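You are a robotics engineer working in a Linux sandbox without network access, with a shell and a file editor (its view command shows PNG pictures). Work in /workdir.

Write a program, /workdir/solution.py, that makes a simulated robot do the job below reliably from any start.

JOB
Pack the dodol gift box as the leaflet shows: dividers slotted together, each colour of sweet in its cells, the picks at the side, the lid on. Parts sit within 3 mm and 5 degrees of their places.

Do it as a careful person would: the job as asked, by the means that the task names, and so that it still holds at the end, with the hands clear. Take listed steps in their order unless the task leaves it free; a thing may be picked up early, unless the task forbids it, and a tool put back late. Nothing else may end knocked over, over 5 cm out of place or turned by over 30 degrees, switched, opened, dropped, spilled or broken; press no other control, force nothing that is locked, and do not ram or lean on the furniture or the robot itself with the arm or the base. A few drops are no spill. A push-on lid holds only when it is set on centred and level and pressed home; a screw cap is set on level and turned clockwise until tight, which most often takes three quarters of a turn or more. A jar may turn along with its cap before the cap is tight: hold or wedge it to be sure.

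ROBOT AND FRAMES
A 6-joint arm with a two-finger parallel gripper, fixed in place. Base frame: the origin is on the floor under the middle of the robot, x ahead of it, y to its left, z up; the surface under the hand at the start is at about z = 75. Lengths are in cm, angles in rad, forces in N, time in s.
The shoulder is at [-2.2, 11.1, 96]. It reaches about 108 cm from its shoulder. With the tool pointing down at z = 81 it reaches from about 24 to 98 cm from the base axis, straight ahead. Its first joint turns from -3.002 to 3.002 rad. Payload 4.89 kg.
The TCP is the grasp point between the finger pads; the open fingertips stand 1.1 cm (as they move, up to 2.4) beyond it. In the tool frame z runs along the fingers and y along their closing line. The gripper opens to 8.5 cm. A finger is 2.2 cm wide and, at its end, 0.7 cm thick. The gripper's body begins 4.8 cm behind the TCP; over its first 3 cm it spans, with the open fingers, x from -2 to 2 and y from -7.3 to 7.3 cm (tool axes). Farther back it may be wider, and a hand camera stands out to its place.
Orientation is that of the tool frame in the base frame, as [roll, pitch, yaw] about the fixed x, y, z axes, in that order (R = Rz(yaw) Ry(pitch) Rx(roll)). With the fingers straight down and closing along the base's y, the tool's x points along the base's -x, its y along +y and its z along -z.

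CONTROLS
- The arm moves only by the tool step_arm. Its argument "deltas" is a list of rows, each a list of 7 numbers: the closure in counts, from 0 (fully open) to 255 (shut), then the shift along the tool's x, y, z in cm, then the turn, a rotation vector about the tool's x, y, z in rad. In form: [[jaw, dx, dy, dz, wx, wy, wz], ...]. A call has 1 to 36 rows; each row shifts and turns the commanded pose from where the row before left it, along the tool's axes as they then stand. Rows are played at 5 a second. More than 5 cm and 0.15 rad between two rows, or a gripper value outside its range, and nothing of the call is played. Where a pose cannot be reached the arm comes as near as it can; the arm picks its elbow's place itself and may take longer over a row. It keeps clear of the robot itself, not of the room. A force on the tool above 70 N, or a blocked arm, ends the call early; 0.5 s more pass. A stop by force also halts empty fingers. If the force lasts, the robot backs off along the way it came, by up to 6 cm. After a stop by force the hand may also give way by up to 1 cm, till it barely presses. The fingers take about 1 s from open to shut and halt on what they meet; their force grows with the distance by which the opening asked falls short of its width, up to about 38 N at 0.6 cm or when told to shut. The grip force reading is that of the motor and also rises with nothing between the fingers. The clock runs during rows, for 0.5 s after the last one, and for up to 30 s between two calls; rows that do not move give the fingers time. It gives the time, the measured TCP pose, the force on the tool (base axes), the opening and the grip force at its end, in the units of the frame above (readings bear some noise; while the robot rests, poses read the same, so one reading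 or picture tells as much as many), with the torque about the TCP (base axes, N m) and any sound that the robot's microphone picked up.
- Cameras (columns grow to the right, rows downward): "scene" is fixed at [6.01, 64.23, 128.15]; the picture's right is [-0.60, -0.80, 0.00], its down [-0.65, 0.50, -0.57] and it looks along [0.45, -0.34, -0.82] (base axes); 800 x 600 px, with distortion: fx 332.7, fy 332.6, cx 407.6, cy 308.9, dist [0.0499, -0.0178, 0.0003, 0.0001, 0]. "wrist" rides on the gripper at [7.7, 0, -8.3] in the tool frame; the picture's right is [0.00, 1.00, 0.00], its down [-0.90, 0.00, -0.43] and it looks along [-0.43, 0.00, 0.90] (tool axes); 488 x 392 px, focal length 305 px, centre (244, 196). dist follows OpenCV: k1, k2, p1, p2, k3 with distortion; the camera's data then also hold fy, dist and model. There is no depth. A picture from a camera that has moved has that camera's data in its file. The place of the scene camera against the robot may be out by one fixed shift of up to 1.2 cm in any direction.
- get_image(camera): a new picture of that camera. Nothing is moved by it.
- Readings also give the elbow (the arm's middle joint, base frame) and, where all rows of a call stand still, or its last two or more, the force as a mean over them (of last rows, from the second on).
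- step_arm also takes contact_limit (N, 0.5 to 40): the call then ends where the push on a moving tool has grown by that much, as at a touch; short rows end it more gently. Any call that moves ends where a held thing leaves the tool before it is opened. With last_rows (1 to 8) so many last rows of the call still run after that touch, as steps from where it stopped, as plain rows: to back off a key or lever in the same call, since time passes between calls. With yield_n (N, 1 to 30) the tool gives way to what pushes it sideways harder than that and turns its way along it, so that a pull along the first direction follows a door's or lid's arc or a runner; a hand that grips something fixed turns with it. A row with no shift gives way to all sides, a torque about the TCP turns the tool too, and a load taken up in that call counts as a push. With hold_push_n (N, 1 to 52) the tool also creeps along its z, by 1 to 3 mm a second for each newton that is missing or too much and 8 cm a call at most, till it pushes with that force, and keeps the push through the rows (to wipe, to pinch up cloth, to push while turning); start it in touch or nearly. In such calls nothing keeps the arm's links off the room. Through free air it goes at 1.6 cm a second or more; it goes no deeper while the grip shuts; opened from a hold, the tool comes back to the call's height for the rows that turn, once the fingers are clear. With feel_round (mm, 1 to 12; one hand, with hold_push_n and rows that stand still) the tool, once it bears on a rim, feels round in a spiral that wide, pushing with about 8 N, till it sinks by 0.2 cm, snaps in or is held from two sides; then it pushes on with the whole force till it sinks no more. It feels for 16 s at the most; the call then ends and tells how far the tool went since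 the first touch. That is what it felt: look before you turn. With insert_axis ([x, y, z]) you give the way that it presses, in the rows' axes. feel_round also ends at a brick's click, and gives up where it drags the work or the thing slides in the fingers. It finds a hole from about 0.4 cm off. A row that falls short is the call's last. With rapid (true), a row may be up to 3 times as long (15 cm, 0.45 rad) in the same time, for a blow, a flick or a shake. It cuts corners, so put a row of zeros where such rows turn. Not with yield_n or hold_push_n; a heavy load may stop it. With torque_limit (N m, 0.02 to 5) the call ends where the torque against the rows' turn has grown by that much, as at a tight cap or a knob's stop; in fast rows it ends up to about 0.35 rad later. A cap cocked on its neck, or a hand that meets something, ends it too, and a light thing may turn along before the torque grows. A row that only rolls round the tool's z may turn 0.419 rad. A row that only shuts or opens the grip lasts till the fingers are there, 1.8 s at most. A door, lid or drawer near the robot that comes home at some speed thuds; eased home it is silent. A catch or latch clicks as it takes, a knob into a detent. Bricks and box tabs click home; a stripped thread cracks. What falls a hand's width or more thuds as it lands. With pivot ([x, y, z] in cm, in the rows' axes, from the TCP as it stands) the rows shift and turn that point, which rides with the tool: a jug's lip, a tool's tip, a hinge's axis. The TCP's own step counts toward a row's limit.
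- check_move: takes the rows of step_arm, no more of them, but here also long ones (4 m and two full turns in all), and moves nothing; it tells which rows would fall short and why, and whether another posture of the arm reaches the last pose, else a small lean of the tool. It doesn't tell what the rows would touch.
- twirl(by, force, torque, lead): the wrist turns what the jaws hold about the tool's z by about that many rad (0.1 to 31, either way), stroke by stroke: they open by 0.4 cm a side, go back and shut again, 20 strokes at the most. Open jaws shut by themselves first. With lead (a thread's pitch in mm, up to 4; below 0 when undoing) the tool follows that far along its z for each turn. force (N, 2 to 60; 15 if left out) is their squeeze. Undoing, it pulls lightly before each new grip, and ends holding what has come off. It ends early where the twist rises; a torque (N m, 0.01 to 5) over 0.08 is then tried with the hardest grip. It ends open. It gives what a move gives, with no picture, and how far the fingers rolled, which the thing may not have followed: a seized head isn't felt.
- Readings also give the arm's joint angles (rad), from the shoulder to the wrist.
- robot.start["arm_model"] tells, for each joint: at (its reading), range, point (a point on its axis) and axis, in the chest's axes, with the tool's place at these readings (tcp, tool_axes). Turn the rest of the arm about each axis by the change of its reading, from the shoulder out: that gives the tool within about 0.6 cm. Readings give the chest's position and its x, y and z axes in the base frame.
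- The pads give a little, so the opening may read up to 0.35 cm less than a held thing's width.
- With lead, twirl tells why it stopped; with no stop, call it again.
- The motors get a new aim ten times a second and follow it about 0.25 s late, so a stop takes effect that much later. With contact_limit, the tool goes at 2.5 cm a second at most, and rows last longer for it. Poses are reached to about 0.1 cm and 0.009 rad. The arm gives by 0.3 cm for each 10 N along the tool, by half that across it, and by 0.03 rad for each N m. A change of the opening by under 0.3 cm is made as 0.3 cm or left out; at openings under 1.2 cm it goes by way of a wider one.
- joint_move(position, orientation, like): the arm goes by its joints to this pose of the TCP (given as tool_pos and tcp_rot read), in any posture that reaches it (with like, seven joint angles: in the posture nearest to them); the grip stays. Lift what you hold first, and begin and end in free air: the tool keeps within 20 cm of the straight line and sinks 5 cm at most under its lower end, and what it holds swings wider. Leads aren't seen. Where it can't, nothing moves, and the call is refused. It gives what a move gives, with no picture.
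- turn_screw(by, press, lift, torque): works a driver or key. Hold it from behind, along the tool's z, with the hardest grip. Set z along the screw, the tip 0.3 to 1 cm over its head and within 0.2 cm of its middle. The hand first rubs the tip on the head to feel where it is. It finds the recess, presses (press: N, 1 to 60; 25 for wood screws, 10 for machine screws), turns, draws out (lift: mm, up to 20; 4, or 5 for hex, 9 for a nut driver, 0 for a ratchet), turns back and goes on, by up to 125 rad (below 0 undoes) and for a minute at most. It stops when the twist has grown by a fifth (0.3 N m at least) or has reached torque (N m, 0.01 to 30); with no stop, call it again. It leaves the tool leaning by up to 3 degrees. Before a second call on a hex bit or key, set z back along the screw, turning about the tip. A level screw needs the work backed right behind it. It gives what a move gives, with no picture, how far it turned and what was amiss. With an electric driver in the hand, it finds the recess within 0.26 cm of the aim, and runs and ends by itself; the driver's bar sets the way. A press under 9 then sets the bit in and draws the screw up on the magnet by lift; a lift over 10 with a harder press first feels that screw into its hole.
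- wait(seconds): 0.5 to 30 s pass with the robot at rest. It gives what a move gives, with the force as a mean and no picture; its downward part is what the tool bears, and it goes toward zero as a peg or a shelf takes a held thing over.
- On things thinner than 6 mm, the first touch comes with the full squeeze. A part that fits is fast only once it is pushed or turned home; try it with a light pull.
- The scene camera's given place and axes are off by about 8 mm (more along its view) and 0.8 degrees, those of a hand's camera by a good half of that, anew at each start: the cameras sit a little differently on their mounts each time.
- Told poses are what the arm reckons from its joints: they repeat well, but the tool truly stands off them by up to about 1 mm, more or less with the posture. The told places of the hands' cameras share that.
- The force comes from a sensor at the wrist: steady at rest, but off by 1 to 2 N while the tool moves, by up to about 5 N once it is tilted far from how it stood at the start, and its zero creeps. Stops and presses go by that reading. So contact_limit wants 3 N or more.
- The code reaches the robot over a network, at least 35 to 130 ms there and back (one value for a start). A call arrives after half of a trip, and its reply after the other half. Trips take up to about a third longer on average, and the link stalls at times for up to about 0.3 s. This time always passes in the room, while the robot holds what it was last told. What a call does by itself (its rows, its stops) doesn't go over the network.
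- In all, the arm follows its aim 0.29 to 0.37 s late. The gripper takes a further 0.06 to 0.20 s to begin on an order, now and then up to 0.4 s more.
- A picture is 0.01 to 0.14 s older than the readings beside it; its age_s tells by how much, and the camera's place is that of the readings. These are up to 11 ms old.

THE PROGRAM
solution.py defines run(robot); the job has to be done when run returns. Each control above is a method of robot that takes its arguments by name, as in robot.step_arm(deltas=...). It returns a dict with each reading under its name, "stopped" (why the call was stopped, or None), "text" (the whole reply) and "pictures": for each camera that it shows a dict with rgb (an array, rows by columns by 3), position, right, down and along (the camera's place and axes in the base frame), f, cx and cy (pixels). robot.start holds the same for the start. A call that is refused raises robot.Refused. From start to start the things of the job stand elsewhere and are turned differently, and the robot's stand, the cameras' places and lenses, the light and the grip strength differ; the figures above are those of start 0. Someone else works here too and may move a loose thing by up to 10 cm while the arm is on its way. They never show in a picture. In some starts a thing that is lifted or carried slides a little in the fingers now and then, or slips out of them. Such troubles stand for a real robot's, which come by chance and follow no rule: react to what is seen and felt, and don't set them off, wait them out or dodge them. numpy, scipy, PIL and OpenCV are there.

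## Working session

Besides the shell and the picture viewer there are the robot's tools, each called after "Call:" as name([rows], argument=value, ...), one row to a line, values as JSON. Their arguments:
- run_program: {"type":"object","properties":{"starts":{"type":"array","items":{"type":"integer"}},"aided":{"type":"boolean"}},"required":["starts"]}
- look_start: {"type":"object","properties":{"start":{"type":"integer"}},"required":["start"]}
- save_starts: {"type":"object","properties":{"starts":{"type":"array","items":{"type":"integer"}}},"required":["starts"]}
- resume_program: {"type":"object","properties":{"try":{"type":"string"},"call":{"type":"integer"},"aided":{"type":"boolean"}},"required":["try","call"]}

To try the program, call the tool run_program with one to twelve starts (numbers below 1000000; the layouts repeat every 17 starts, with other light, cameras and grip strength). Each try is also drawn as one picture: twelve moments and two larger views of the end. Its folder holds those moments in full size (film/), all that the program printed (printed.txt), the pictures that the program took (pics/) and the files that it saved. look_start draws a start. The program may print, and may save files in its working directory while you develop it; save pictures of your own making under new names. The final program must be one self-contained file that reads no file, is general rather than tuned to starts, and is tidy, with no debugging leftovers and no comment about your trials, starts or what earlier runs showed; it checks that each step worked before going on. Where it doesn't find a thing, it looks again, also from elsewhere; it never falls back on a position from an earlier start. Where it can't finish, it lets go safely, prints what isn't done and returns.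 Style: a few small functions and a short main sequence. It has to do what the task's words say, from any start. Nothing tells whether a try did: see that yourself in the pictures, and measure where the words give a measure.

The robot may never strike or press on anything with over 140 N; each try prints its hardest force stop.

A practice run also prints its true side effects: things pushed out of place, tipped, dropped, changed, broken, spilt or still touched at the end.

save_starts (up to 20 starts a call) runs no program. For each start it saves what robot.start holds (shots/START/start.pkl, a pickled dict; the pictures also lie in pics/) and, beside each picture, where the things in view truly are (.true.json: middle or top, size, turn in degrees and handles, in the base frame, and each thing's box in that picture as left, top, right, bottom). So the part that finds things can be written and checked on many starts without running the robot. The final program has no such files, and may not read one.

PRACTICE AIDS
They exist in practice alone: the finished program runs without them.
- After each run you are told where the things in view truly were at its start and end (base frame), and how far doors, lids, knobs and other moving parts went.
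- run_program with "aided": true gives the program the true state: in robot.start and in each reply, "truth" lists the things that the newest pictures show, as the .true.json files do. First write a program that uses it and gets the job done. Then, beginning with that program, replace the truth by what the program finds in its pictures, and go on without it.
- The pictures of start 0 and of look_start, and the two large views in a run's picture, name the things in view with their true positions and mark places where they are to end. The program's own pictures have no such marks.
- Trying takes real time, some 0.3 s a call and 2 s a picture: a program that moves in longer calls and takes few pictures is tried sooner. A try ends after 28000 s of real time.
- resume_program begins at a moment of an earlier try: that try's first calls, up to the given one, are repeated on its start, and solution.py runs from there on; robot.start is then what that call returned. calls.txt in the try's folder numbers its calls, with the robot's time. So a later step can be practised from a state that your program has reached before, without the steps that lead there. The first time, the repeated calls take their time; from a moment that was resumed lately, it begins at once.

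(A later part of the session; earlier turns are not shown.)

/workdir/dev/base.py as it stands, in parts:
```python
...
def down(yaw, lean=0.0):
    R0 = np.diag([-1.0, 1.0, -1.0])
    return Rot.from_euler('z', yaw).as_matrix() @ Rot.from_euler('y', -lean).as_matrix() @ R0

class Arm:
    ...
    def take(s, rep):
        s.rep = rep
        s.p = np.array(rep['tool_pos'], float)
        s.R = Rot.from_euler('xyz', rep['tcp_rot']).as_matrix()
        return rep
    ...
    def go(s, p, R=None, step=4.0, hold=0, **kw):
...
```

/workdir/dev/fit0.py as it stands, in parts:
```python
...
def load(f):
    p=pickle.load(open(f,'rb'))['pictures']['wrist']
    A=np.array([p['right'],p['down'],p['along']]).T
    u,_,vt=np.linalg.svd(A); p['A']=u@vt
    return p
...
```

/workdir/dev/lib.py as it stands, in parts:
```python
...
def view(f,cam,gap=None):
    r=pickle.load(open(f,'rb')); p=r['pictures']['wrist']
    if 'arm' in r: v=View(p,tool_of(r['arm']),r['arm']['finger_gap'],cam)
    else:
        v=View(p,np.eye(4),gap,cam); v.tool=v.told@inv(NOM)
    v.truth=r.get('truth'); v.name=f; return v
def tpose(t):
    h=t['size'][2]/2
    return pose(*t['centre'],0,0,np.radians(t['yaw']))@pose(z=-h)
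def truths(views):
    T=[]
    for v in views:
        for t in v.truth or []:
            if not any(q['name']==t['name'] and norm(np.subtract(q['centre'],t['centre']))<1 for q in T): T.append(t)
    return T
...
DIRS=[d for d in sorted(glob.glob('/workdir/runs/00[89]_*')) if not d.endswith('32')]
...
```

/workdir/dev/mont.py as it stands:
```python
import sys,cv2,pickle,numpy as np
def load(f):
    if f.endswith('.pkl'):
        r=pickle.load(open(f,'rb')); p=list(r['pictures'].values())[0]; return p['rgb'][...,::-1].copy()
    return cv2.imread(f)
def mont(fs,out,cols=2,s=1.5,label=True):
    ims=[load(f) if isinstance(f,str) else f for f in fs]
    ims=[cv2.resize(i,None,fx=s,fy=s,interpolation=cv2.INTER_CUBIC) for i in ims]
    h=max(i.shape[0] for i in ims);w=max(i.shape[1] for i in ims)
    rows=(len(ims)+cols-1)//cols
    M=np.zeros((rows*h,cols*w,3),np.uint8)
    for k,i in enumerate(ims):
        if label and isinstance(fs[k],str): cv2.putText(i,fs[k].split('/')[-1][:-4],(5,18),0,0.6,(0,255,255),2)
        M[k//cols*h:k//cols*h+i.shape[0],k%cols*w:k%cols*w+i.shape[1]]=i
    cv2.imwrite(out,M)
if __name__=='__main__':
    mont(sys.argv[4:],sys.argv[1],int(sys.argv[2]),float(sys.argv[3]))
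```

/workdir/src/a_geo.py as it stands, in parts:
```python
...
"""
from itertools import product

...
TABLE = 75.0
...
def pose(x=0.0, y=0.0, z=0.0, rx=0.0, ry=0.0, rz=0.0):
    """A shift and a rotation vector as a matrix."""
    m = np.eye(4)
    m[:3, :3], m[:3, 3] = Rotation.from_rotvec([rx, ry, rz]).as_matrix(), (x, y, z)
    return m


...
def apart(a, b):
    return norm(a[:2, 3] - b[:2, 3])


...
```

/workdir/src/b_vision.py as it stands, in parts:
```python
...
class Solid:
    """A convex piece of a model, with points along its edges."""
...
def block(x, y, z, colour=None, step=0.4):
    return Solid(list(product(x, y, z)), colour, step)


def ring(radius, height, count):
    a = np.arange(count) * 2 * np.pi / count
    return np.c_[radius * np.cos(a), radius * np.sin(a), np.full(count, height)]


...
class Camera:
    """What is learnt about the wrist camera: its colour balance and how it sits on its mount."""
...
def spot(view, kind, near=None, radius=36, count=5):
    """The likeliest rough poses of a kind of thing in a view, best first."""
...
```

```bash
cd /workdir/dev; cat > ../src/c_things.py <<'EOF'

# ---------------------------------------------------------------- the things

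@dataclass(eq=False)
class Kind:
    """A kind of thing: its shape, and how it is spotted and measured."""
    name: str
    model: list
    reach: float        # its half length
    level: float        # the usual height of its foot
    plane: float        # the height of its marks over its foot
    marks: list         # (colour, half sizes, band of distances that shows it, band that doesn't, contrast)
    freedom: tuple      # how far a rough pose may be off
    guesses: tuple = (np.eye(4),)
    sure: float = 0.55  # the share of its outline that has to be confirmed


def frame(x, y, width, z):
    """Four red bars round a rectangle of half sizes x and y."""
    return [bar for s in (1, -1) for bar in (block((s * x, s * (x - width)), (-y, y), z, 'red'),
                                             block((-x, x), (s * y, s * (y - width)), z, 'red'))]


def sweet_kind(colour):
    pyramid = np.vstack([ring(1.42, 0.86, 3), ring(-0.81, 0.86, 3), ring(0.86, 1.9, 3), ring(0, 2.86, 1)])
    cup = np.vstack([ring(1.65, 0, 24), ring(1.885, 1.63, 24)])
    leans = [(0, 0), *ring(0.4, 0, 6)[:, :2]]
    guesses = [pose(z=1.5) @ pose(rx=rx, ry=ry) @ pose(z=-1.5, rz=k * np.pi / 6) for rx, ry in leans for k in range(4)]
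    return Kind(colour + ' sweet', [Solid(pyramid, colour, 0.2), Rim(1.9, 1.63), Solid(cup, 'cup', 0.3)],
                3, TABLE + 0.6, 1.5, [(colour, (0, 0), (-1, 0.6), (1.9, 2.6), 0.7)],
                (0.4, 0.4, 0.4, 0.15, 0.15, 0.3), guesses, 0.5)


def divider_kind(name, slots, bar):
    teeth = [block(x, (-0.15, 0.15), slots, 'gold', 0.2) for x in ((-8.35, -3.06), (-2.64, 2.64), (3.06, 8.35))]
    return Kind(name, [block((-8.35, 8.35), (-0.15, 0.15), bar, 'gold', 0.2), *teeth], 9.5, TABLE + 0.8, 1.6,
                [('gold', (8.2, 0.15), (-1, 0), (1.4, 2.0), 0.3)], (0.5, 0.5, 0.3, 0.03, 0.02, 0.05))


BOX = Kind('box', [*frame(9.95, 8.7, 0.25, (0, 4)), block((7.2, 7.45), (-8.45, 8.45), (0.4, 2.4), 'red'),
                   block((-9.7, 9.7), (-8.45, 8.45), (0, 0.4), 'floor')], 13, TABLE, 4,
           [('red', (9.95, 8.7), (-0.4, 0.05), (-7, -4.5), 0.4)], (1, 1, 0, 0, 0, 0.1),
           (np.eye(4), pose(rz=np.pi)), 0.45)
LID = Kind('lid', [*frame(10.34, 9.09, 1.45, (1.79, 1.95)), *frame(10.34, 9.09, 0.25, (0, 1.95)),
                   block((-10.34, 10.34), (-0.6, 0.6), (1.95, 2.03), 'gold')], 13, TABLE + 0.8, 2,
           [('red', (10.35, 9.1), (-1.3, -0.2), (-4, -2.5), 0.5), ('gold', (9.5, 0.3), (-1, 0), (2, 3), 0.4)],
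           (0.6, 0.6, 0.5, 0.05, 0.05, 0.05))
PACKET = Kind('packet of picks', [block((-6.5, 6.5), (-0.8, 0.8), (1.59, 1.6), 'white', 0.2)], 8, TABLE + 0.4, 1.6,
              [('white', (6.5, 0.8), (-0.35, -0.05), (0.3, 1.0), 0.15), ('white', (4.5, 0.3), (0.2, 0.45), (-1, 0), 0.1)],
              (0.5, 0.5, 0.5, 0.03, 0.06, 0.05), sure=0.7)
SLOTS_UP = divider_kind('divider with slots up', (1, 2), (0, 1))
SLOTS_DOWN = divider_kind('divider with slots down', (0, 1), (1, 2))
SWEETS = {colour: sweet_kind(colour) for colour in ('brown', 'green', 'purple')}


def measure(kind, rough, views, reach=8):
    """The best fit from a rough pose, and the share of the outline that confirms it."""
    tries = [fit(kind.model, rough @ guess, views, kind.freedom, (reach, reach / 2, 3)) for guess in kind.guesses]
    return fit(kind.model, max(tries, key=lambda t: t[1])[0], views, kind.freedom, (3, 2, 2))
EOF
sed -i 's/^from itertools import product/from dataclasses import dataclass\nfrom itertools import product/' ../src/a_geo.py
cat > t5.py <<'EOF'
from lib import *
cal=pickle.load(open('cal.pkl','rb'))
K={'gift':BOX,'lid':LID,'divider':SLOTS_UP,'packet':PACKET,**SWEETS}
if len(sys.argv)>3: K={k:K[k] for k in sys.argv[3:]}
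for d in DIRS[int(sys.argv[1])::int(sys.argv[2])]:
    cam=Camera(); cam.gain,mount,box=cal[d]
    sv=[view(f'{d}/survey{k}.pkl',cam) for k in range(6)]; T=truths(sv); print(d[-7:])
    for n,kind in K.items():
        cam.mount=np.eye(4) if n=='gift' else mount
        t0=time.time(); tt=[t for t in T if n in t['name']]; good={}; bad=[]
        for v in sv:
            for at in spot(v,kind,count=len(tt)+1):
                at,s=measure(kind,at,[v],5)
                i=int(np.argmin([apart(at,tpose(t)) for t in tt])); e=apart(at,tpose(tt[i]))
                if e<2.5: good[i]=max(good.get(i,(0,0)),(round(float(s),2),round(float(e),1)))
                else: bad.append((round(float(s),2),at[:2,3].round().tolist()))
        print('  ',n,'OK ' if len(tt)==len(good) else 'MISS',list(good.values()),sorted(bad)[::-1][:2],round(time.time()-t0,1))
EOF
export OMP_NUM_THREADS=1 OPENBLAS_NUM_THREADS=1; (python3 t5.py 0 6 > o1.txt &  python3 t5.py 3 6 > o2.txt; wait); cat o1.txt o2.txt
```

```text
_start1
   gift OK  [(0.74, 0.8)] [(0.4, [63.0, -16.0]), (0.31, [63.0, -18.0])] 2.2
   lid OK  [(0.9, 0.0)] [] 3.3
   divider OK  [(0.74, 2.3), (0.96, 0.3), (0.75, 0.1), (0.84, 0.4)] [(0.73, [64.0, -20.0]), (0.64, [66.0, -13.0])] 3.0
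   packet OK  [(0.99, 0.2)] [(0.63, [52.0, 11.0]), (0.48, [78.0, 4.0])] 3.3
   brown OK  [(0.63, 0.5), (0.75, 0.3), (0.68, 0.1)] [(0.37, [67.0, -8.0]), (0.35, [62.0, -27.0])] 2.2
   green OK  [(0.67, 0.2), (0.64, 0.1), (0.56, 0.2)] [(0.49, [102.0, 28.0])] 2.2
   purple OK  [(0.69, 0.2), (0.7, 0.0), (0.56, 0.6)] [] 1.9
start23
   gift OK  [(0.59, 0.4)] [(0.33, [74.0, -1.0]), (0.33, [73.0, -1.0])] 2.3
   lid OK  [(0.9, 0.3)] [] 3.6
   divider OK  [(0.82, 0.6), (0.81, 0.3), (0.74, 0.1), (0.79, 0.2)] [(0.72, [76.0, 1.0]), (0.72, [75.0, -4.0])] 3.2
   packet OK  [(0.99, 0.4)] [(0.6, [87.0, 13.0]), (0.56, [74.0, 19.0])] 3.4
   brown OK  [(0.68, 0.5), (0.68, 0.4), (0.67, 0.5)] [(0.38, [75.0, -11.0]), (0.37, [75.0, 7.0])] 2.9
   green OK  [(0.69, 0.3), (0.68, 0.4), (0.62, 0.5)] [] 1.8
   purple OK  [(0.64, 0.5), (0.58, 0.5), (0.67, 0.5)] [] 2.0
start30
   gift OK  [(0.77, 0.7)] [(0.62, [66.0, -13.0]), (0.48, [66.0, -11.0])] 2.4
   lid OK  [(0.89, 0.2)] [] 3.6
   divider OK  [(0.65, 0.2), (0.9, 0.2), (0.69, 0.1), (0.83, 0.5)] [(0.76, [56.0, 40.0]), (0.74, [66.0, -14.0])] 3.2
   packet OK  [(0.94, 1.3)] [(0.74, [78.0, -1.0]), (0.54, [79.0, -1.0])] 3.4
   brown OK  [(0.74, 0.1), (0.78, 0.3), (0.72, 0.3)] [(0.47, [66.0, -21.0]), (0.42, [65.0, -3.0])] 3.1
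   green OK  [(0.74, 0.1), (0.75, 0.1), (0.77, 0.5)] [(0.57, [104.0, 27.0])] 2.4
   purple OK  [(0.88, 0.2), (0.83, 0.2), (0.76, 0.3)] [(0.54, [103.0, 12.0])] 2.3
_start8
   gift OK  [(0.88, 0.4)] [(0.34, [76.0, -15.0]), (0.34, [74.0, -16.0])] 2.4
   lid OK  [(0.94, 0.4)] [] 3.4
   divider OK  [(0.79, 0.2), (0.78, 0.1), (0.89, 0.2), (0.76, 0.2)] [(0.75, [75.0, -19.0]), (0.57, [52.0, 46.0])] 3.1
   packet OK  [(0.99, 0.4)] [(0.68, [58.0, 20.0]), (0.62, [59.0, 24.0])] 3.4
   brown OK  [(0.66, 0.6), (0.64, 0.7), (0.67, 0.4)] [(0.4, [74.0, -7.0]), (0.4, [74.0, -8.0])] 2.8
   green OK  [(0.64, 0.5), (0.67, 0.1), (0.68, 0.6)] [] 1.9
   purple OK  [(0.73, 0.2), (0.65, 0.4), (0.62, 0.5)] [] 1.6
start27
   gift OK  [(0.76, 0.5)] [(0.5, [71.0, -22.0]), (0.32, [70.0, -23.0])] 2.3
   lid OK  [(0.94, 0.1)] [] 3.5
   divider OK  [(0.84, 0.1), (0.74, 0.4), (0.91, 0.1), (0.75, 0.1)] [(0.76, [71.0, -25.0]), (0.5, [72.0, -15.0])] 3.1
   packet OK  [(0.99, 0.1)] [(0.6, [66.0, 18.0]), (0.55, [75.0, 12.0])] 3.4
   brown OK  [(0.67, 0.3), (0.68, 0.3), (0.68, 0.1)] [(0.41, [72.0, -12.0]), (0.4, [71.0, -13.0])] 3.3
   green OK  [(0.61, 0.3), (0.68, 0.2), (0.68, 0.4)] [] 1.8
   purple OK  [(0.72, 0.5), (0.69, 0.1), (0.58, 0.2)] [] 1.8
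```

```bash
cd /workdir; df -h . | tail -1; du -sh runs; ls runs/009_start19/pics | head -4
cat > dev/x7.py <<'EOF'
def run(robot):
    a=Arm(robot); a.quiet=True
    R=down(0); p=np.array([62,14,88.]); a.go(p+[0,0,8],R); a.go(p,R)
    def yaw(): return Rot.from_matrix(a.R@R.T).as_rotvec()[2]*1000
    for name,d,w in (('y',[0,.03,0],0),('x',[.03,0,0],0),('yaw',[0,0,0],.0015)):
        out=[]
        for k in list(range(1,11))+list(range(9,-11,-1))+list(range(-9,1)):
            a.go(p+k*np.array(d),down(k*w)); out.append(round(yaw()) if w else round((a.p-p)[int(name=='y')]*100))
        print(name,out)
    for name,d,w in (('y',[0,1,0],0),('x',[1,0,0],0),('yaw',[0,0,0],.05)):
        for amp in (0.15,0.3,0.6):
            out=[]
            for s in (1,1,-1,-1):
                rows=[[0,*(R.T@(s*amp*np.array(d))),0,0,-s*amp*w],[0]*7,[0,*(R.T@(-s*amp*np.array(d))),0,0,s*amp*w]]
                a.take(robot.step_arm(deltas=[[float(v) for v in r] for r in rows])); out.append(round(yaw()) if w else round((a.p-p)[int(name=='y')]*100))
            print('wiggle',name,amp,out)
    for step,kw in ((2,{}),(2,{}),(.3,{}),(.3,{'contact_limit':3}),(.3,{'contact_limit':3})):
        a.go(p+[0,0,2]); u=a.p-p; a.go(p,step=step,**kw); v=a.p-p; a.go(p-[0,0,2],step=step,**kw); print('updown',step,u.round(2),v.round(2),(a.p-p).round(2),round(yaw()))
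EOF
cat dev/base.py dev/x7.py > solution.py
```

```text
/dev/vda        252G  2.1G   80G   3% /
631M	runs
000_scene.json
000_scene.png
000_wrist.json
000_wrist.png
```

Call:
run_program(starts=[32,49], aided=true)

```text
start 32: the program ran to its end; ended at 191 s after 173 calls; force stops 0; side effects: none; picture: runs/010_start32/film.png
truly, at the start (base frame, cm): 
truly, at the end (base frame, cm): 
y [0, 0, 6, 12, 11, 11, 21, 21, 21, 21, 21, 21, 21, 21, 21, 9, 10, 10, -1, 0, 0, 0, -12, -12, -12, -12, -20, -27, -26, -26, -26, -26, -26, -21, -13, -13, -13, -13, -7, 3]
x [0, 0, 6, 6, 15, 15, 15, 21, 21, 31, 31, 22, 22, 22, 14, 14, 8, 8, 0, 1, 1, -12, -12, -12, -12, -28, -27, -27, -27, -27, -27, -27, -27, -27, -13, -14, -14, -14, -6, 1]
yaw [4, 4, 4, 4, 4, 4, 13, 13, 13, 13, 13, 13, 13, 13, 13, 4, 4, 4, 4, 4, -5, -5, -5, -5, -5, -5, -14, -14, -14, -14, -14, -14, -14, -14, -14, -6, -6, -6, -6, -6]
wiggle y 0.15 [-1, -2, -2, 0]
wiggle y 0.3 [-1, 4, -3, -1]
wiggle y 0.6 [-2, 0, -1, 0]
wiggle x 0.15 [-2, -2, -2, -2]
wiggle x 0.3 [-3, -4, -2, -1]
wiggle x 0.6 [-4, -3, -1, -2]
wiggle yaw 0.15 [4, 4, -6, -6]
wiggle yaw 0.3 [-1, -1, -2, -2]
wiggle yaw 0.6 [-2, -2, -2, -2]
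updown 2 [-0.02  0.01  2.01] [-0.04 -0.05 -0.02] [-0.04 -0.04 -2.02] -2
updown 2 [-0.06 -0.05  1.94] [-0.01 -0.05  0.03] [-0.04 -0.05 -2.04] -2
updown 0.3 [-0.04 -0.03  1.95] [ 0.   -0.05 -0.07] [-0.04 -0.05 -2.09] -2
updown 0.3 [-0.08 -0.02  1.91] [-0.02 -0.05 -0.11] [-0.03 -0.03 -2.14] -2
updown 0.3 [-0.02 -0.02  1.89] [ 0.   -0.03 -0.12] [-0.02 -0.01 -2.24] -2

start 49: the program ran to its end; ended at 181 s after 173 calls; force stops 0; side effects: none; picture: runs/010_start49/film.png
truly, at the start (base frame, cm): 
truly, at the end (base frame, cm): 
y [5, 5, 5, 5, 15, 15, 15, 27, 27, 27, 27, 27, 27, 18, 18, 18, 6, 6, 6, -3, -3, -3, -3, -13, -13, -13, -23, -23, -23, -32, -29, -29, -18, -18, -18, -10, -10, -10, 0, 0]
x [3, 3, 2, 10, 11, 11, 21, 22, 22, 22, 22, 22, 22, 22, 12, 12, 12, 2, 2, 2, -9, -9, -9, -9, -19, -18, -18, -28, -27, -27, -27, -27, -27, -17, -17, -17, -17, -7, -7, -7]
yaw [2, 2, 2, 2, 2, 11, 11, 11, 11, 11, 11, 11, 11, 11, 11, 11, 2, 2, 2, 2, 2, 2, -7, -7, -7, -7, -7, -16, -16, -16, -16, -16, -16, -8, -8, -8, -8, -8, -8, 2]
wiggle y 0.15 [1, 0, 1, 1]
wiggle y 0.3 [1, -1, 0, 1]
wiggle y 0.6 [6, 5, -2, 1]
wiggle x 0.15 [-3, -3, -2, -2]
wiggle x 0.3 [-2, -4, -5, -5]
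wiggle x 0.6 [0, -3, -5, -5]
wiggle yaw 0.15 [2, 2, 2, 2]
wiggle yaw 0.3 [2, 2, -4, -4]
wiggle yaw 0.6 [2, -1, -2, -2]
updown 2 [-0.05  0.04  2.  ] [0.   0.03 0.01] [-0.03  0.04 -1.94] -2
updown 2 [-0.08  0.04  1.99] [-0.02  0.06  0.08] [-0.05  0.04 -1.99] -2
updown 0.3 [-0.05  0.04  2.04] [ 0.    0.03 -0.04] [-0.05  0.03 -2.02] -2
updown 0.3 [-0.07  0.05  1.92] [ 0.01  0.02 -0.1 ] [-0.02  0.02 -2.12] -2
updown 0.3 [-0.08  0.03  1.9 ] [-0.01  0.03 -0.11] [-0.04  0.03 -2.15] -2
```

```bash
cd /workdir && ls -la src dev && cat src/a_geo.py
```

```text
dev:
total 136
drwxr-xr-x 2 agent agent 4096 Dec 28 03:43 .
drwxr-xr-x 8 agent agent 4096 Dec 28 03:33 ..
-rw-r--r-- 1 agent agent 2363 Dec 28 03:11 base.py
-rw-r--r-- 1 agent agent 1039 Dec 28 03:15 boxfit.py
-rw-r--r-- 1 agent agent 6032 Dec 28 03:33 cal.pkl
-rw-r--r-- 1 agent agent  256 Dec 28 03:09 cal0.npy
-rw-r--r-- 1 agent agent 2456 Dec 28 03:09 cal1.py
-rw-r--r-- 1 agent agent  987 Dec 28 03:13 db.py
-rw-r--r-- 1 agent agent 1177 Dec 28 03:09 fit0.py
-rw-r--r-- 1 agent agent  755 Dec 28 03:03 geo.py
-rw-r--r-- 1 agent agent 1723 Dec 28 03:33 lib.py
-rw-r--r-- 1 agent agent  817 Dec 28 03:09 m1.py
-rw-r--r-- 1 agent agent  614 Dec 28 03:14 m2.py
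-rw-r--r-- 1 agent agent  863 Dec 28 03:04 mont.py
-rw-r--r-- 1 agent agent 1660 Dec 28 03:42 o1.txt
-rw-r--r-- 1 agent agent 1067 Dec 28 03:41 o2.txt
-rw-r--r-- 1 agent agent  876 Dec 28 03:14 rect.py
-rw-r--r-- 1 agent agent  431 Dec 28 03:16 t.py
-rw-r--r-- 1 agent agent  731 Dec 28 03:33 t1.py
-rw-r--r-- 1 agent agent 1779 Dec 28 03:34 t2.py
-rw-r--r-- 1 agent agent  504 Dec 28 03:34 t3.py
-rw-r--r-- 1 agent agent 2334 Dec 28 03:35 t4.py
-rw-r--r-- 1 agent agent 1031 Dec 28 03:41 t5.py
-rw-r--r-- 1 agent agent 1047 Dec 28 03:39 t6.py
-rw-r--r-- 1 agent agent 1143 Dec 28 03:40 t7.py
-rw-r--r-- 1 agent agent 1501 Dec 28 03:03 x1.py
-rw-r--r-- 1 agent agent 2412 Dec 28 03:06 x2.py
-rw-r--r-- 1 agent agent 1233 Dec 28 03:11 x3.py
-rw-r--r-- 1 agent agent  911 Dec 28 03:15 x4.py
-rw-r--r-- 1 agent agent 4120 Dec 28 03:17 x5.py
-rw-r--r-- 1 agent agent 2264 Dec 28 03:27 x6.py
-rw-r--r-- 1 agent agent 1237 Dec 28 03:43 x7.py

src:
total 28
drwxr-xr-x 2 agent agent  4096 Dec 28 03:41 .
drwxr-xr-x 8 agent agent  4096 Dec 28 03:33 ..
-rw-r--r-- 1 agent agent  1454 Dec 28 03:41 a_geo.py
-rw-r--r-- 1 agent agent 11486 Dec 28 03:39 b_vision.py
-rw-r--r-- 1 agent agent  3464 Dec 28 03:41 c_things.py
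"""Pack the dodol gift box: dividers, sweets by colour, bamboo picks, lid.

Everything is found with the wrist camera. A thing is first spotted by a flat template
and then measured by fitting the outline of a 3D model to the edges in the pictures.
Poses are 4 x 4 matrices in the base frame, in cm; a thing's origin is the middle of its foot.
"""
from dataclasses import dataclass
from itertools import product

import cv2
import numpy as np
from numpy.linalg import inv, norm
from scipy.spatial import ConvexHull
from scipy.spatial.transform import Rotation

TABLE = 75.0
UP = np.array([0.0, 0.0, 1.0])


# ---------------------------------------------------------------- poses

def pose(x=0.0, y=0.0, z=0.0, rx=0.0, ry=0.0, rz=0.0):
    """A shift and a rotation vector as a matrix."""
    m = np.eye(4)
    m[:3, :3], m[:3, 3] = Rotation.from_rotvec([rx, ry, rz]).as_matrix(), (x, y, z)
    return m


def twist(m):
    """The six numbers of a pose."""
    return np.r_[m[:3, 3], Rotation.from_matrix(m[:3, :3]).as_rotvec()]


def moved(m, points):
    return points @ m[:3, :3].T + m[:3, 3]


def wrap(angle, period=2 * np.pi):
    return (angle + period / 2) % period - period / 2


def yaw_of(m):
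    return np.arctan2(m[1, 0], m[0, 0])


def tilt_of(m):
    return np.arccos(np.clip(m[2, 2], -1, 1))


def apart(a, b):
    return norm(a[:2, 3] - b[:2, 3])


FLIP = pose(ry=np.pi)       # the tool pointing down, with the camera on the side of -x
```

```bash
cd /workdir && cat src/b_vision.py
```

```text
# ---------------------------------------------------------------- pictures

HUES = {'red': 0.0, 'brown': 1.0, 'gold': 1.3, 'green': 2.15, 'purple': -0.9}


def shade(rgb, colour):
    """How strongly each pixel shows a hue, whatever the light; for 'white', how bright it is."""
    log = np.log(rgb + 8)
    if colour not in HUES:
        return log.mean(-1)
    chroma = (log[..., 0] - log[..., 1] + 1j * (log[..., 1] - log[..., 2])) * np.exp(-1j * HUES[colour])
    return np.maximum(chroma.real - abs(chroma.imag), 0)


class Solid:
    """A convex piece of a model, with points along its edges."""

    def __init__(self, corners, colour=None, step=0.4):
        hull = ConvexHull(corners)
        self.colour, self.planes, rows = colour, hull.equations, []
        for i, j in ((i, j) for i, near in enumerate(hull.neighbors) for j in near if i < j):
            one, other = self.planes[i, :3], self.planes[j, :3]
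            if one @ other < 0.999:
                a, b = hull.points[np.intersect1d(hull.simplices[i], hull.simplices[j])]
                n = max(1, round(norm(b - a) / step))
                rows += [(a + (b - a) * (k + 0.5) / n, (b - a) / norm(b - a), one, other) for k in range(n)]
        self.points, self.tangents, self.one, self.other = np.array(rows).transpose(1, 0, 2)

    def outline(self, eye):
        """Which edge points lie on the outline as seen from the eye."""
        sight = eye - self.points
        return (sight * self.one).sum(1) * (sight * self.other).sum(1) < 0

    def depth(self, eye, rays):
        """Where each ray enters the solid, in lengths of the ray; infinite where it misses."""
        slope = rays @ self.planes[:, :3].T + 1e-12
        t = -(self.planes @ [*eye, 1]) / slope
        enter, leave = np.where(slope < 0, t, 0).max(1), np.where(slope > 0, t, np.inf).min(1)
        return np.where(enter < leave, enter, np.inf)


class Rim(Solid):
    """A thin bright ring, such as the edge of a paper cup."""

    def __init__(self, radius, height):
        self.colour = 'rim'
        self.one = self.other = ring(1, 0, 48)
        self.points, self.tangents = ring(radius, height, 48), np.cross(UP, self.one)

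    def outline(self, eye):
        return np.ones(len(self.points), bool)

    def depth(self, eye, rays):
        return np.full(len(rays), np.inf)


def block(x, y, z, colour=None, step=0.4):
    return Solid(list(product(x, y, z)), colour, step)


def ring(radius, height, count):
    a = np.arange(count) * 2 * np.pi / count
    return np.c_[radius * np.cos(a), radius * np.sin(a), np.full(count, height)]


def fingertip(gap):
    """How far the fingertips stand beyond the TCP."""
    return np.interp(gap, [1.6, 2.6, 3.85, 4.85, 6.25, 8.5], [2.42, 2.39, 2.27, 2.15, 1.85, 1.1])


class Camera:
    """What is learnt about the wrist camera: its colour balance and how it sits on its mount."""
    gain = np.ones(3)
    mount = np.eye(4)


class View:
    """One picture with the poses of the camera and of the tool."""

    def __init__(self, picture, tool, gap, camera):
        self.raw, self.tool, self.camera = picture['rgb'].astype(np.float32), tool, camera
        self.f, self.centre = picture['f'], np.array([picture['cx'], picture['cy']])
        u, _, vt = np.linalg.svd(np.c_[picture['right'], picture['down'], picture['along']])
        self.told = pose(*picture['position'])
        self.told[:3, :3] = u @ vt
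        tip = fingertip(gap)
        self.fingers = [moved(tool, np.array(list(product(x, side * (gap / 2 + np.array(y)), z))))
                        for side in (1, -1) for x, y, z in (((-1.2, 1.2), (-0.05, 1.4), (-3, tip + 0.1)),
                                                            ((-2.1, 2.1), (0.2, 6), (-4, tip - 3.3)))]

    def eye(self, mount=None):
        return self.told @ (self.camera.mount if mount is None else mount)

    def pixels(self, points, mount=None):
        p = moved(inv(self.eye(mount)), points)
        return self.centre + self.f * p[..., :2] / np.maximum(p[..., 2:], 0.1)

    def rays(self, uv):
        return np.c_[(uv - self.centre) / self.f, np.ones(len(uv))] @ self.eye()[:3, :3].T

    def clear(self, uv):
        """Which pixels lie in the picture and are not hidden by the fingers."""
        mask = np.pad(np.ones(np.array(self.raw.shape[:2]) - 4, np.uint8), 2)
        for corners in self.fingers:
            cv2.fillConvexPoly(mask, cv2.convexHull(np.int32(self.pixels(corners))), 0)
        return cv2.remap(mask, np.float32(uv).reshape(-1, uv.shape[-2], 2), None, cv2.INTER_NEAREST).reshape(uv.shape[:-1]) > 0

    def colours(self, uv):
        return self.camera.gain * cv2.remap(self.raw, uv.astype(np.float32), None, cv2.INTER_LINEAR,
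                                            borderMode=cv2.BORDER_REPLICATE)


def white_balance(views):
    """Gains that make the brightest things (mats, paper, the box's floor) grey."""
    rgb = np.vstack([view.raw.reshape(-1, 3)[::7] for view in views])
    white = np.median(rgb[rgb.min(1) > np.percentile(rgb.min(1), 90)], 0)
    return 190 / white


# ---------------------------------------------------------------- measuring by outlines

def outline(model, at, view):
    """The visible outline of a model: its points, their pixels, outward normals and colours."""
    eye, found = moved(inv(at), view.eye()[:3, 3]), []
    for solid in model:
        on = solid.outline(eye)
        if not on.any():
            continue
        points = solid.points[on]
        uv, ahead, outward = (view.pixels(moved(at, points + 0.01 * d))
                              for d in (0, solid.tangents[on], (solid.one + solid.other)[on]))
        normal = (ahead - uv)[:, ::-1] * (1, -1)
        normal *= (np.sign(((outward - uv) * normal).sum(1)) / (norm(normal, axis=1) + 1e-9))[:, None]
        keep = view.clear(uv + 2 * normal) & view.clear(uv - 2 * normal)
        rays = view.rays(uv + 2.5 * normal) @ at[:3, :3]
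        far = norm(points - eye, axis=1) / norm(rays, axis=1)
        for other in model:
            if other is not solid and other.colour == solid.colour:
                keep &= np.isinf(other.depth(eye, rays))
            elif other is not solid and other.colour != 'cup':
                keep &= other.depth(eye, rays) > far - 0.3
        found.append((points[keep], uv[keep], normal[keep], np.full(keep.sum(), solid.colour, object)))
    return [np.concatenate(column) for column in zip(*found)]


def clearness(rgb, colour):
    """How much each place of some colour profiles looks like the edge of a part (1 is plain to see)."""
    if colour == 'cup':
        return norm(np.log((rgb[:, 1:-7] + 8) / (rgb[:, 7:-1] + 8)), axis=2) / 0.6
    f = shade(rgb, colour)
    if colour == 'rim':
        return (f[:, 4:-4] - np.maximum(f[:, :-8], f[:, 8:])) / 0.15
    return (f[:, 1:-7] - f[:, 7:-1]) / (0.3 if colour in HUES else 0.15)


def find_edges(view, uv, normal, colour, reach):
    """How far along each normal the picture shows the edge (px), and how clearly (0 to 1)."""
    s = np.arange(-reach - 2, reach + 2.1, 0.5)
    line, side = uv[:, None] + s[:, None] * normal[:, None], normal[:, None, ::-1] * (1, -1)
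    rgb = np.mean([view.colours(line + k * side) for k in (-1.2, 0, 1.2)], 0)
    clear = np.zeros((len(uv), len(s) - 8))
    for name in set(colour):
        clear[colour == name] = clearness(rgb[colour == name], name)
    best, rows = (clear * (1 - 0.4 * (s[4:-4] / reach) ** 2)).argmax(1), np.arange(len(uv))
    near = rgb[rows[:, None], best[:, None] + np.arange(9)]
    slope = np.maximum(np.einsum('nkc,nc->nk', np.diff(near, axis=1), near[:, 8] - near[:, 0]), 0) ** 2
    fine = slope @ np.arange(-1.75, 2, 0.5) / (slope.sum(1) + 1e-6)
    return s[best + 4] + fine * (colour != 'rim'), np.clip(clear[rows, best], 0, 1)


def fit(model, at, views, freedom, reaches=(8, 4, 2, 2), mount_freedom=(0,) * 6):
    """Move a model until its outline lies on the edges in the views.

    freedom: how far the pose may be off along and about the thing's axes (0 holds it).
    Returns the pose and the share of the outline that the pictures confirm.
    """
    spread, camera = np.r_[freedom, mount_freedom], views[0].camera
    free, x, first, mount = np.flatnonzero(spread), np.zeros(12), at, camera.mount
    for reach in reaches:
        seen = []
        for view in views:
            points, uv, normal, colour = outline(model, at, view)
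            if len(uv):
                offset, weight = find_edges(view, uv, normal, colour, reach)
                seen.append((view, points, uv + offset[:, None] * normal, normal, weight))
        if not seen:
            return at, 0.0

        def misfit(x):
            thing, sitting = first @ pose(*x[:6]), mount @ pose(*x[6:])
            return np.concatenate([((view.pixels(moved(thing, points), sitting) - uv) * normal).sum(1)
                                   for view, points, uv, normal, _ in seen])

        weight, error = np.concatenate([s[4] for s in seen]), misfit(x)
        slopes = np.array([misfit(x + 1e-4 * np.eye(12)[k]) - error for k in free]).T / 1e-4
        step = np.zeros(len(free))
        for scale in np.geomspace(reach, 0.2 * reach, 6):
            trust = weight ** 2 / (1 + ((error + slopes @ step) / scale) ** 2) ** 2
            step = -np.linalg.solve(slopes.T * trust @ slopes + np.diag(spread[free] ** -2.0),
                                    slopes.T * trust @ error + x[free] / spread[free] ** 2)
        x[free] += step
        at, camera.mount = first @ pose(*x[:6]), mount @ pose(*x[6:])
    return at, (weight * np.exp(-(error + slopes @ step) ** 2 / 2)).sum() / max(len(weight), 20)


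# ---------------------------------------------------------------- spotting by templates

def spot(view, kind, near=None, radius=36, count=5):
    """The likeliest rough poses of a kind of thing in a view, best first."""
    middle = view.eye()[:2, 3] - 18 * view.tool[:2, 0] if near is None else near[:2, 3]
    span, k = (np.arange(-round(4 * r), round(4 * r) + 1) / 4 for r in (radius + kind.reach, kind.reach))
    x, y = np.meshgrid(middle[0] + span, middle[1] + span)
    uv = view.pixels(np.dstack([x, y, np.full_like(x, kind.level + kind.plane)]))
    seen, rgb = view.clear(uv), view.colours(uv)
    if not seen.any():
        return []
    rgb[~seen] = np.median(rgb[seen], 0)
    maps = [np.float32(shade(rgb, colour)) for colour, *_ in kind.marks]
    best, best_yaw = np.zeros(x.shape), np.zeros(x.shape)
    for yaw in np.arange(0, np.pi, 0.8 / kind.reach if kind.reach > 4 else np.pi):
        along, across = np.cos(yaw) * k + np.sin(yaw) * k[:, None], np.cos(yaw) * k[:, None] - np.sin(yaw) * k
        score = np.inf
        for picture, (_, (a, b), *bands, contrast) in zip(maps, kind.marks):
            d = np.maximum(abs(along) - a, abs(across) - b)
            on, off = ((d > low) & (d < high) for low, high in bands)
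            score = np.minimum(score, cv2.filter2D(picture, -1, (on / on.sum() - off / off.sum()) / contrast))
        best_yaw[score > best], best = yaw, np.maximum(best, score)
    best[(np.hypot(x - middle[0], y - middle[1]) > radius) | ~seen] = 0
    found = []
    while len(found) < count and best.max() > 0.6:
        i = np.unravel_index(best.argmax(), best.shape)
        found.append(pose(x[i], y[i], kind.level, rz=best_yaw[i]))
        along, across, _ = moved(inv(found[-1]), np.dstack([x, y, 0 * x])).transpose(2, 0, 1)
        best[(abs(along) < kind.reach) & (abs(across) < 2.5)] = 0
    return found
```

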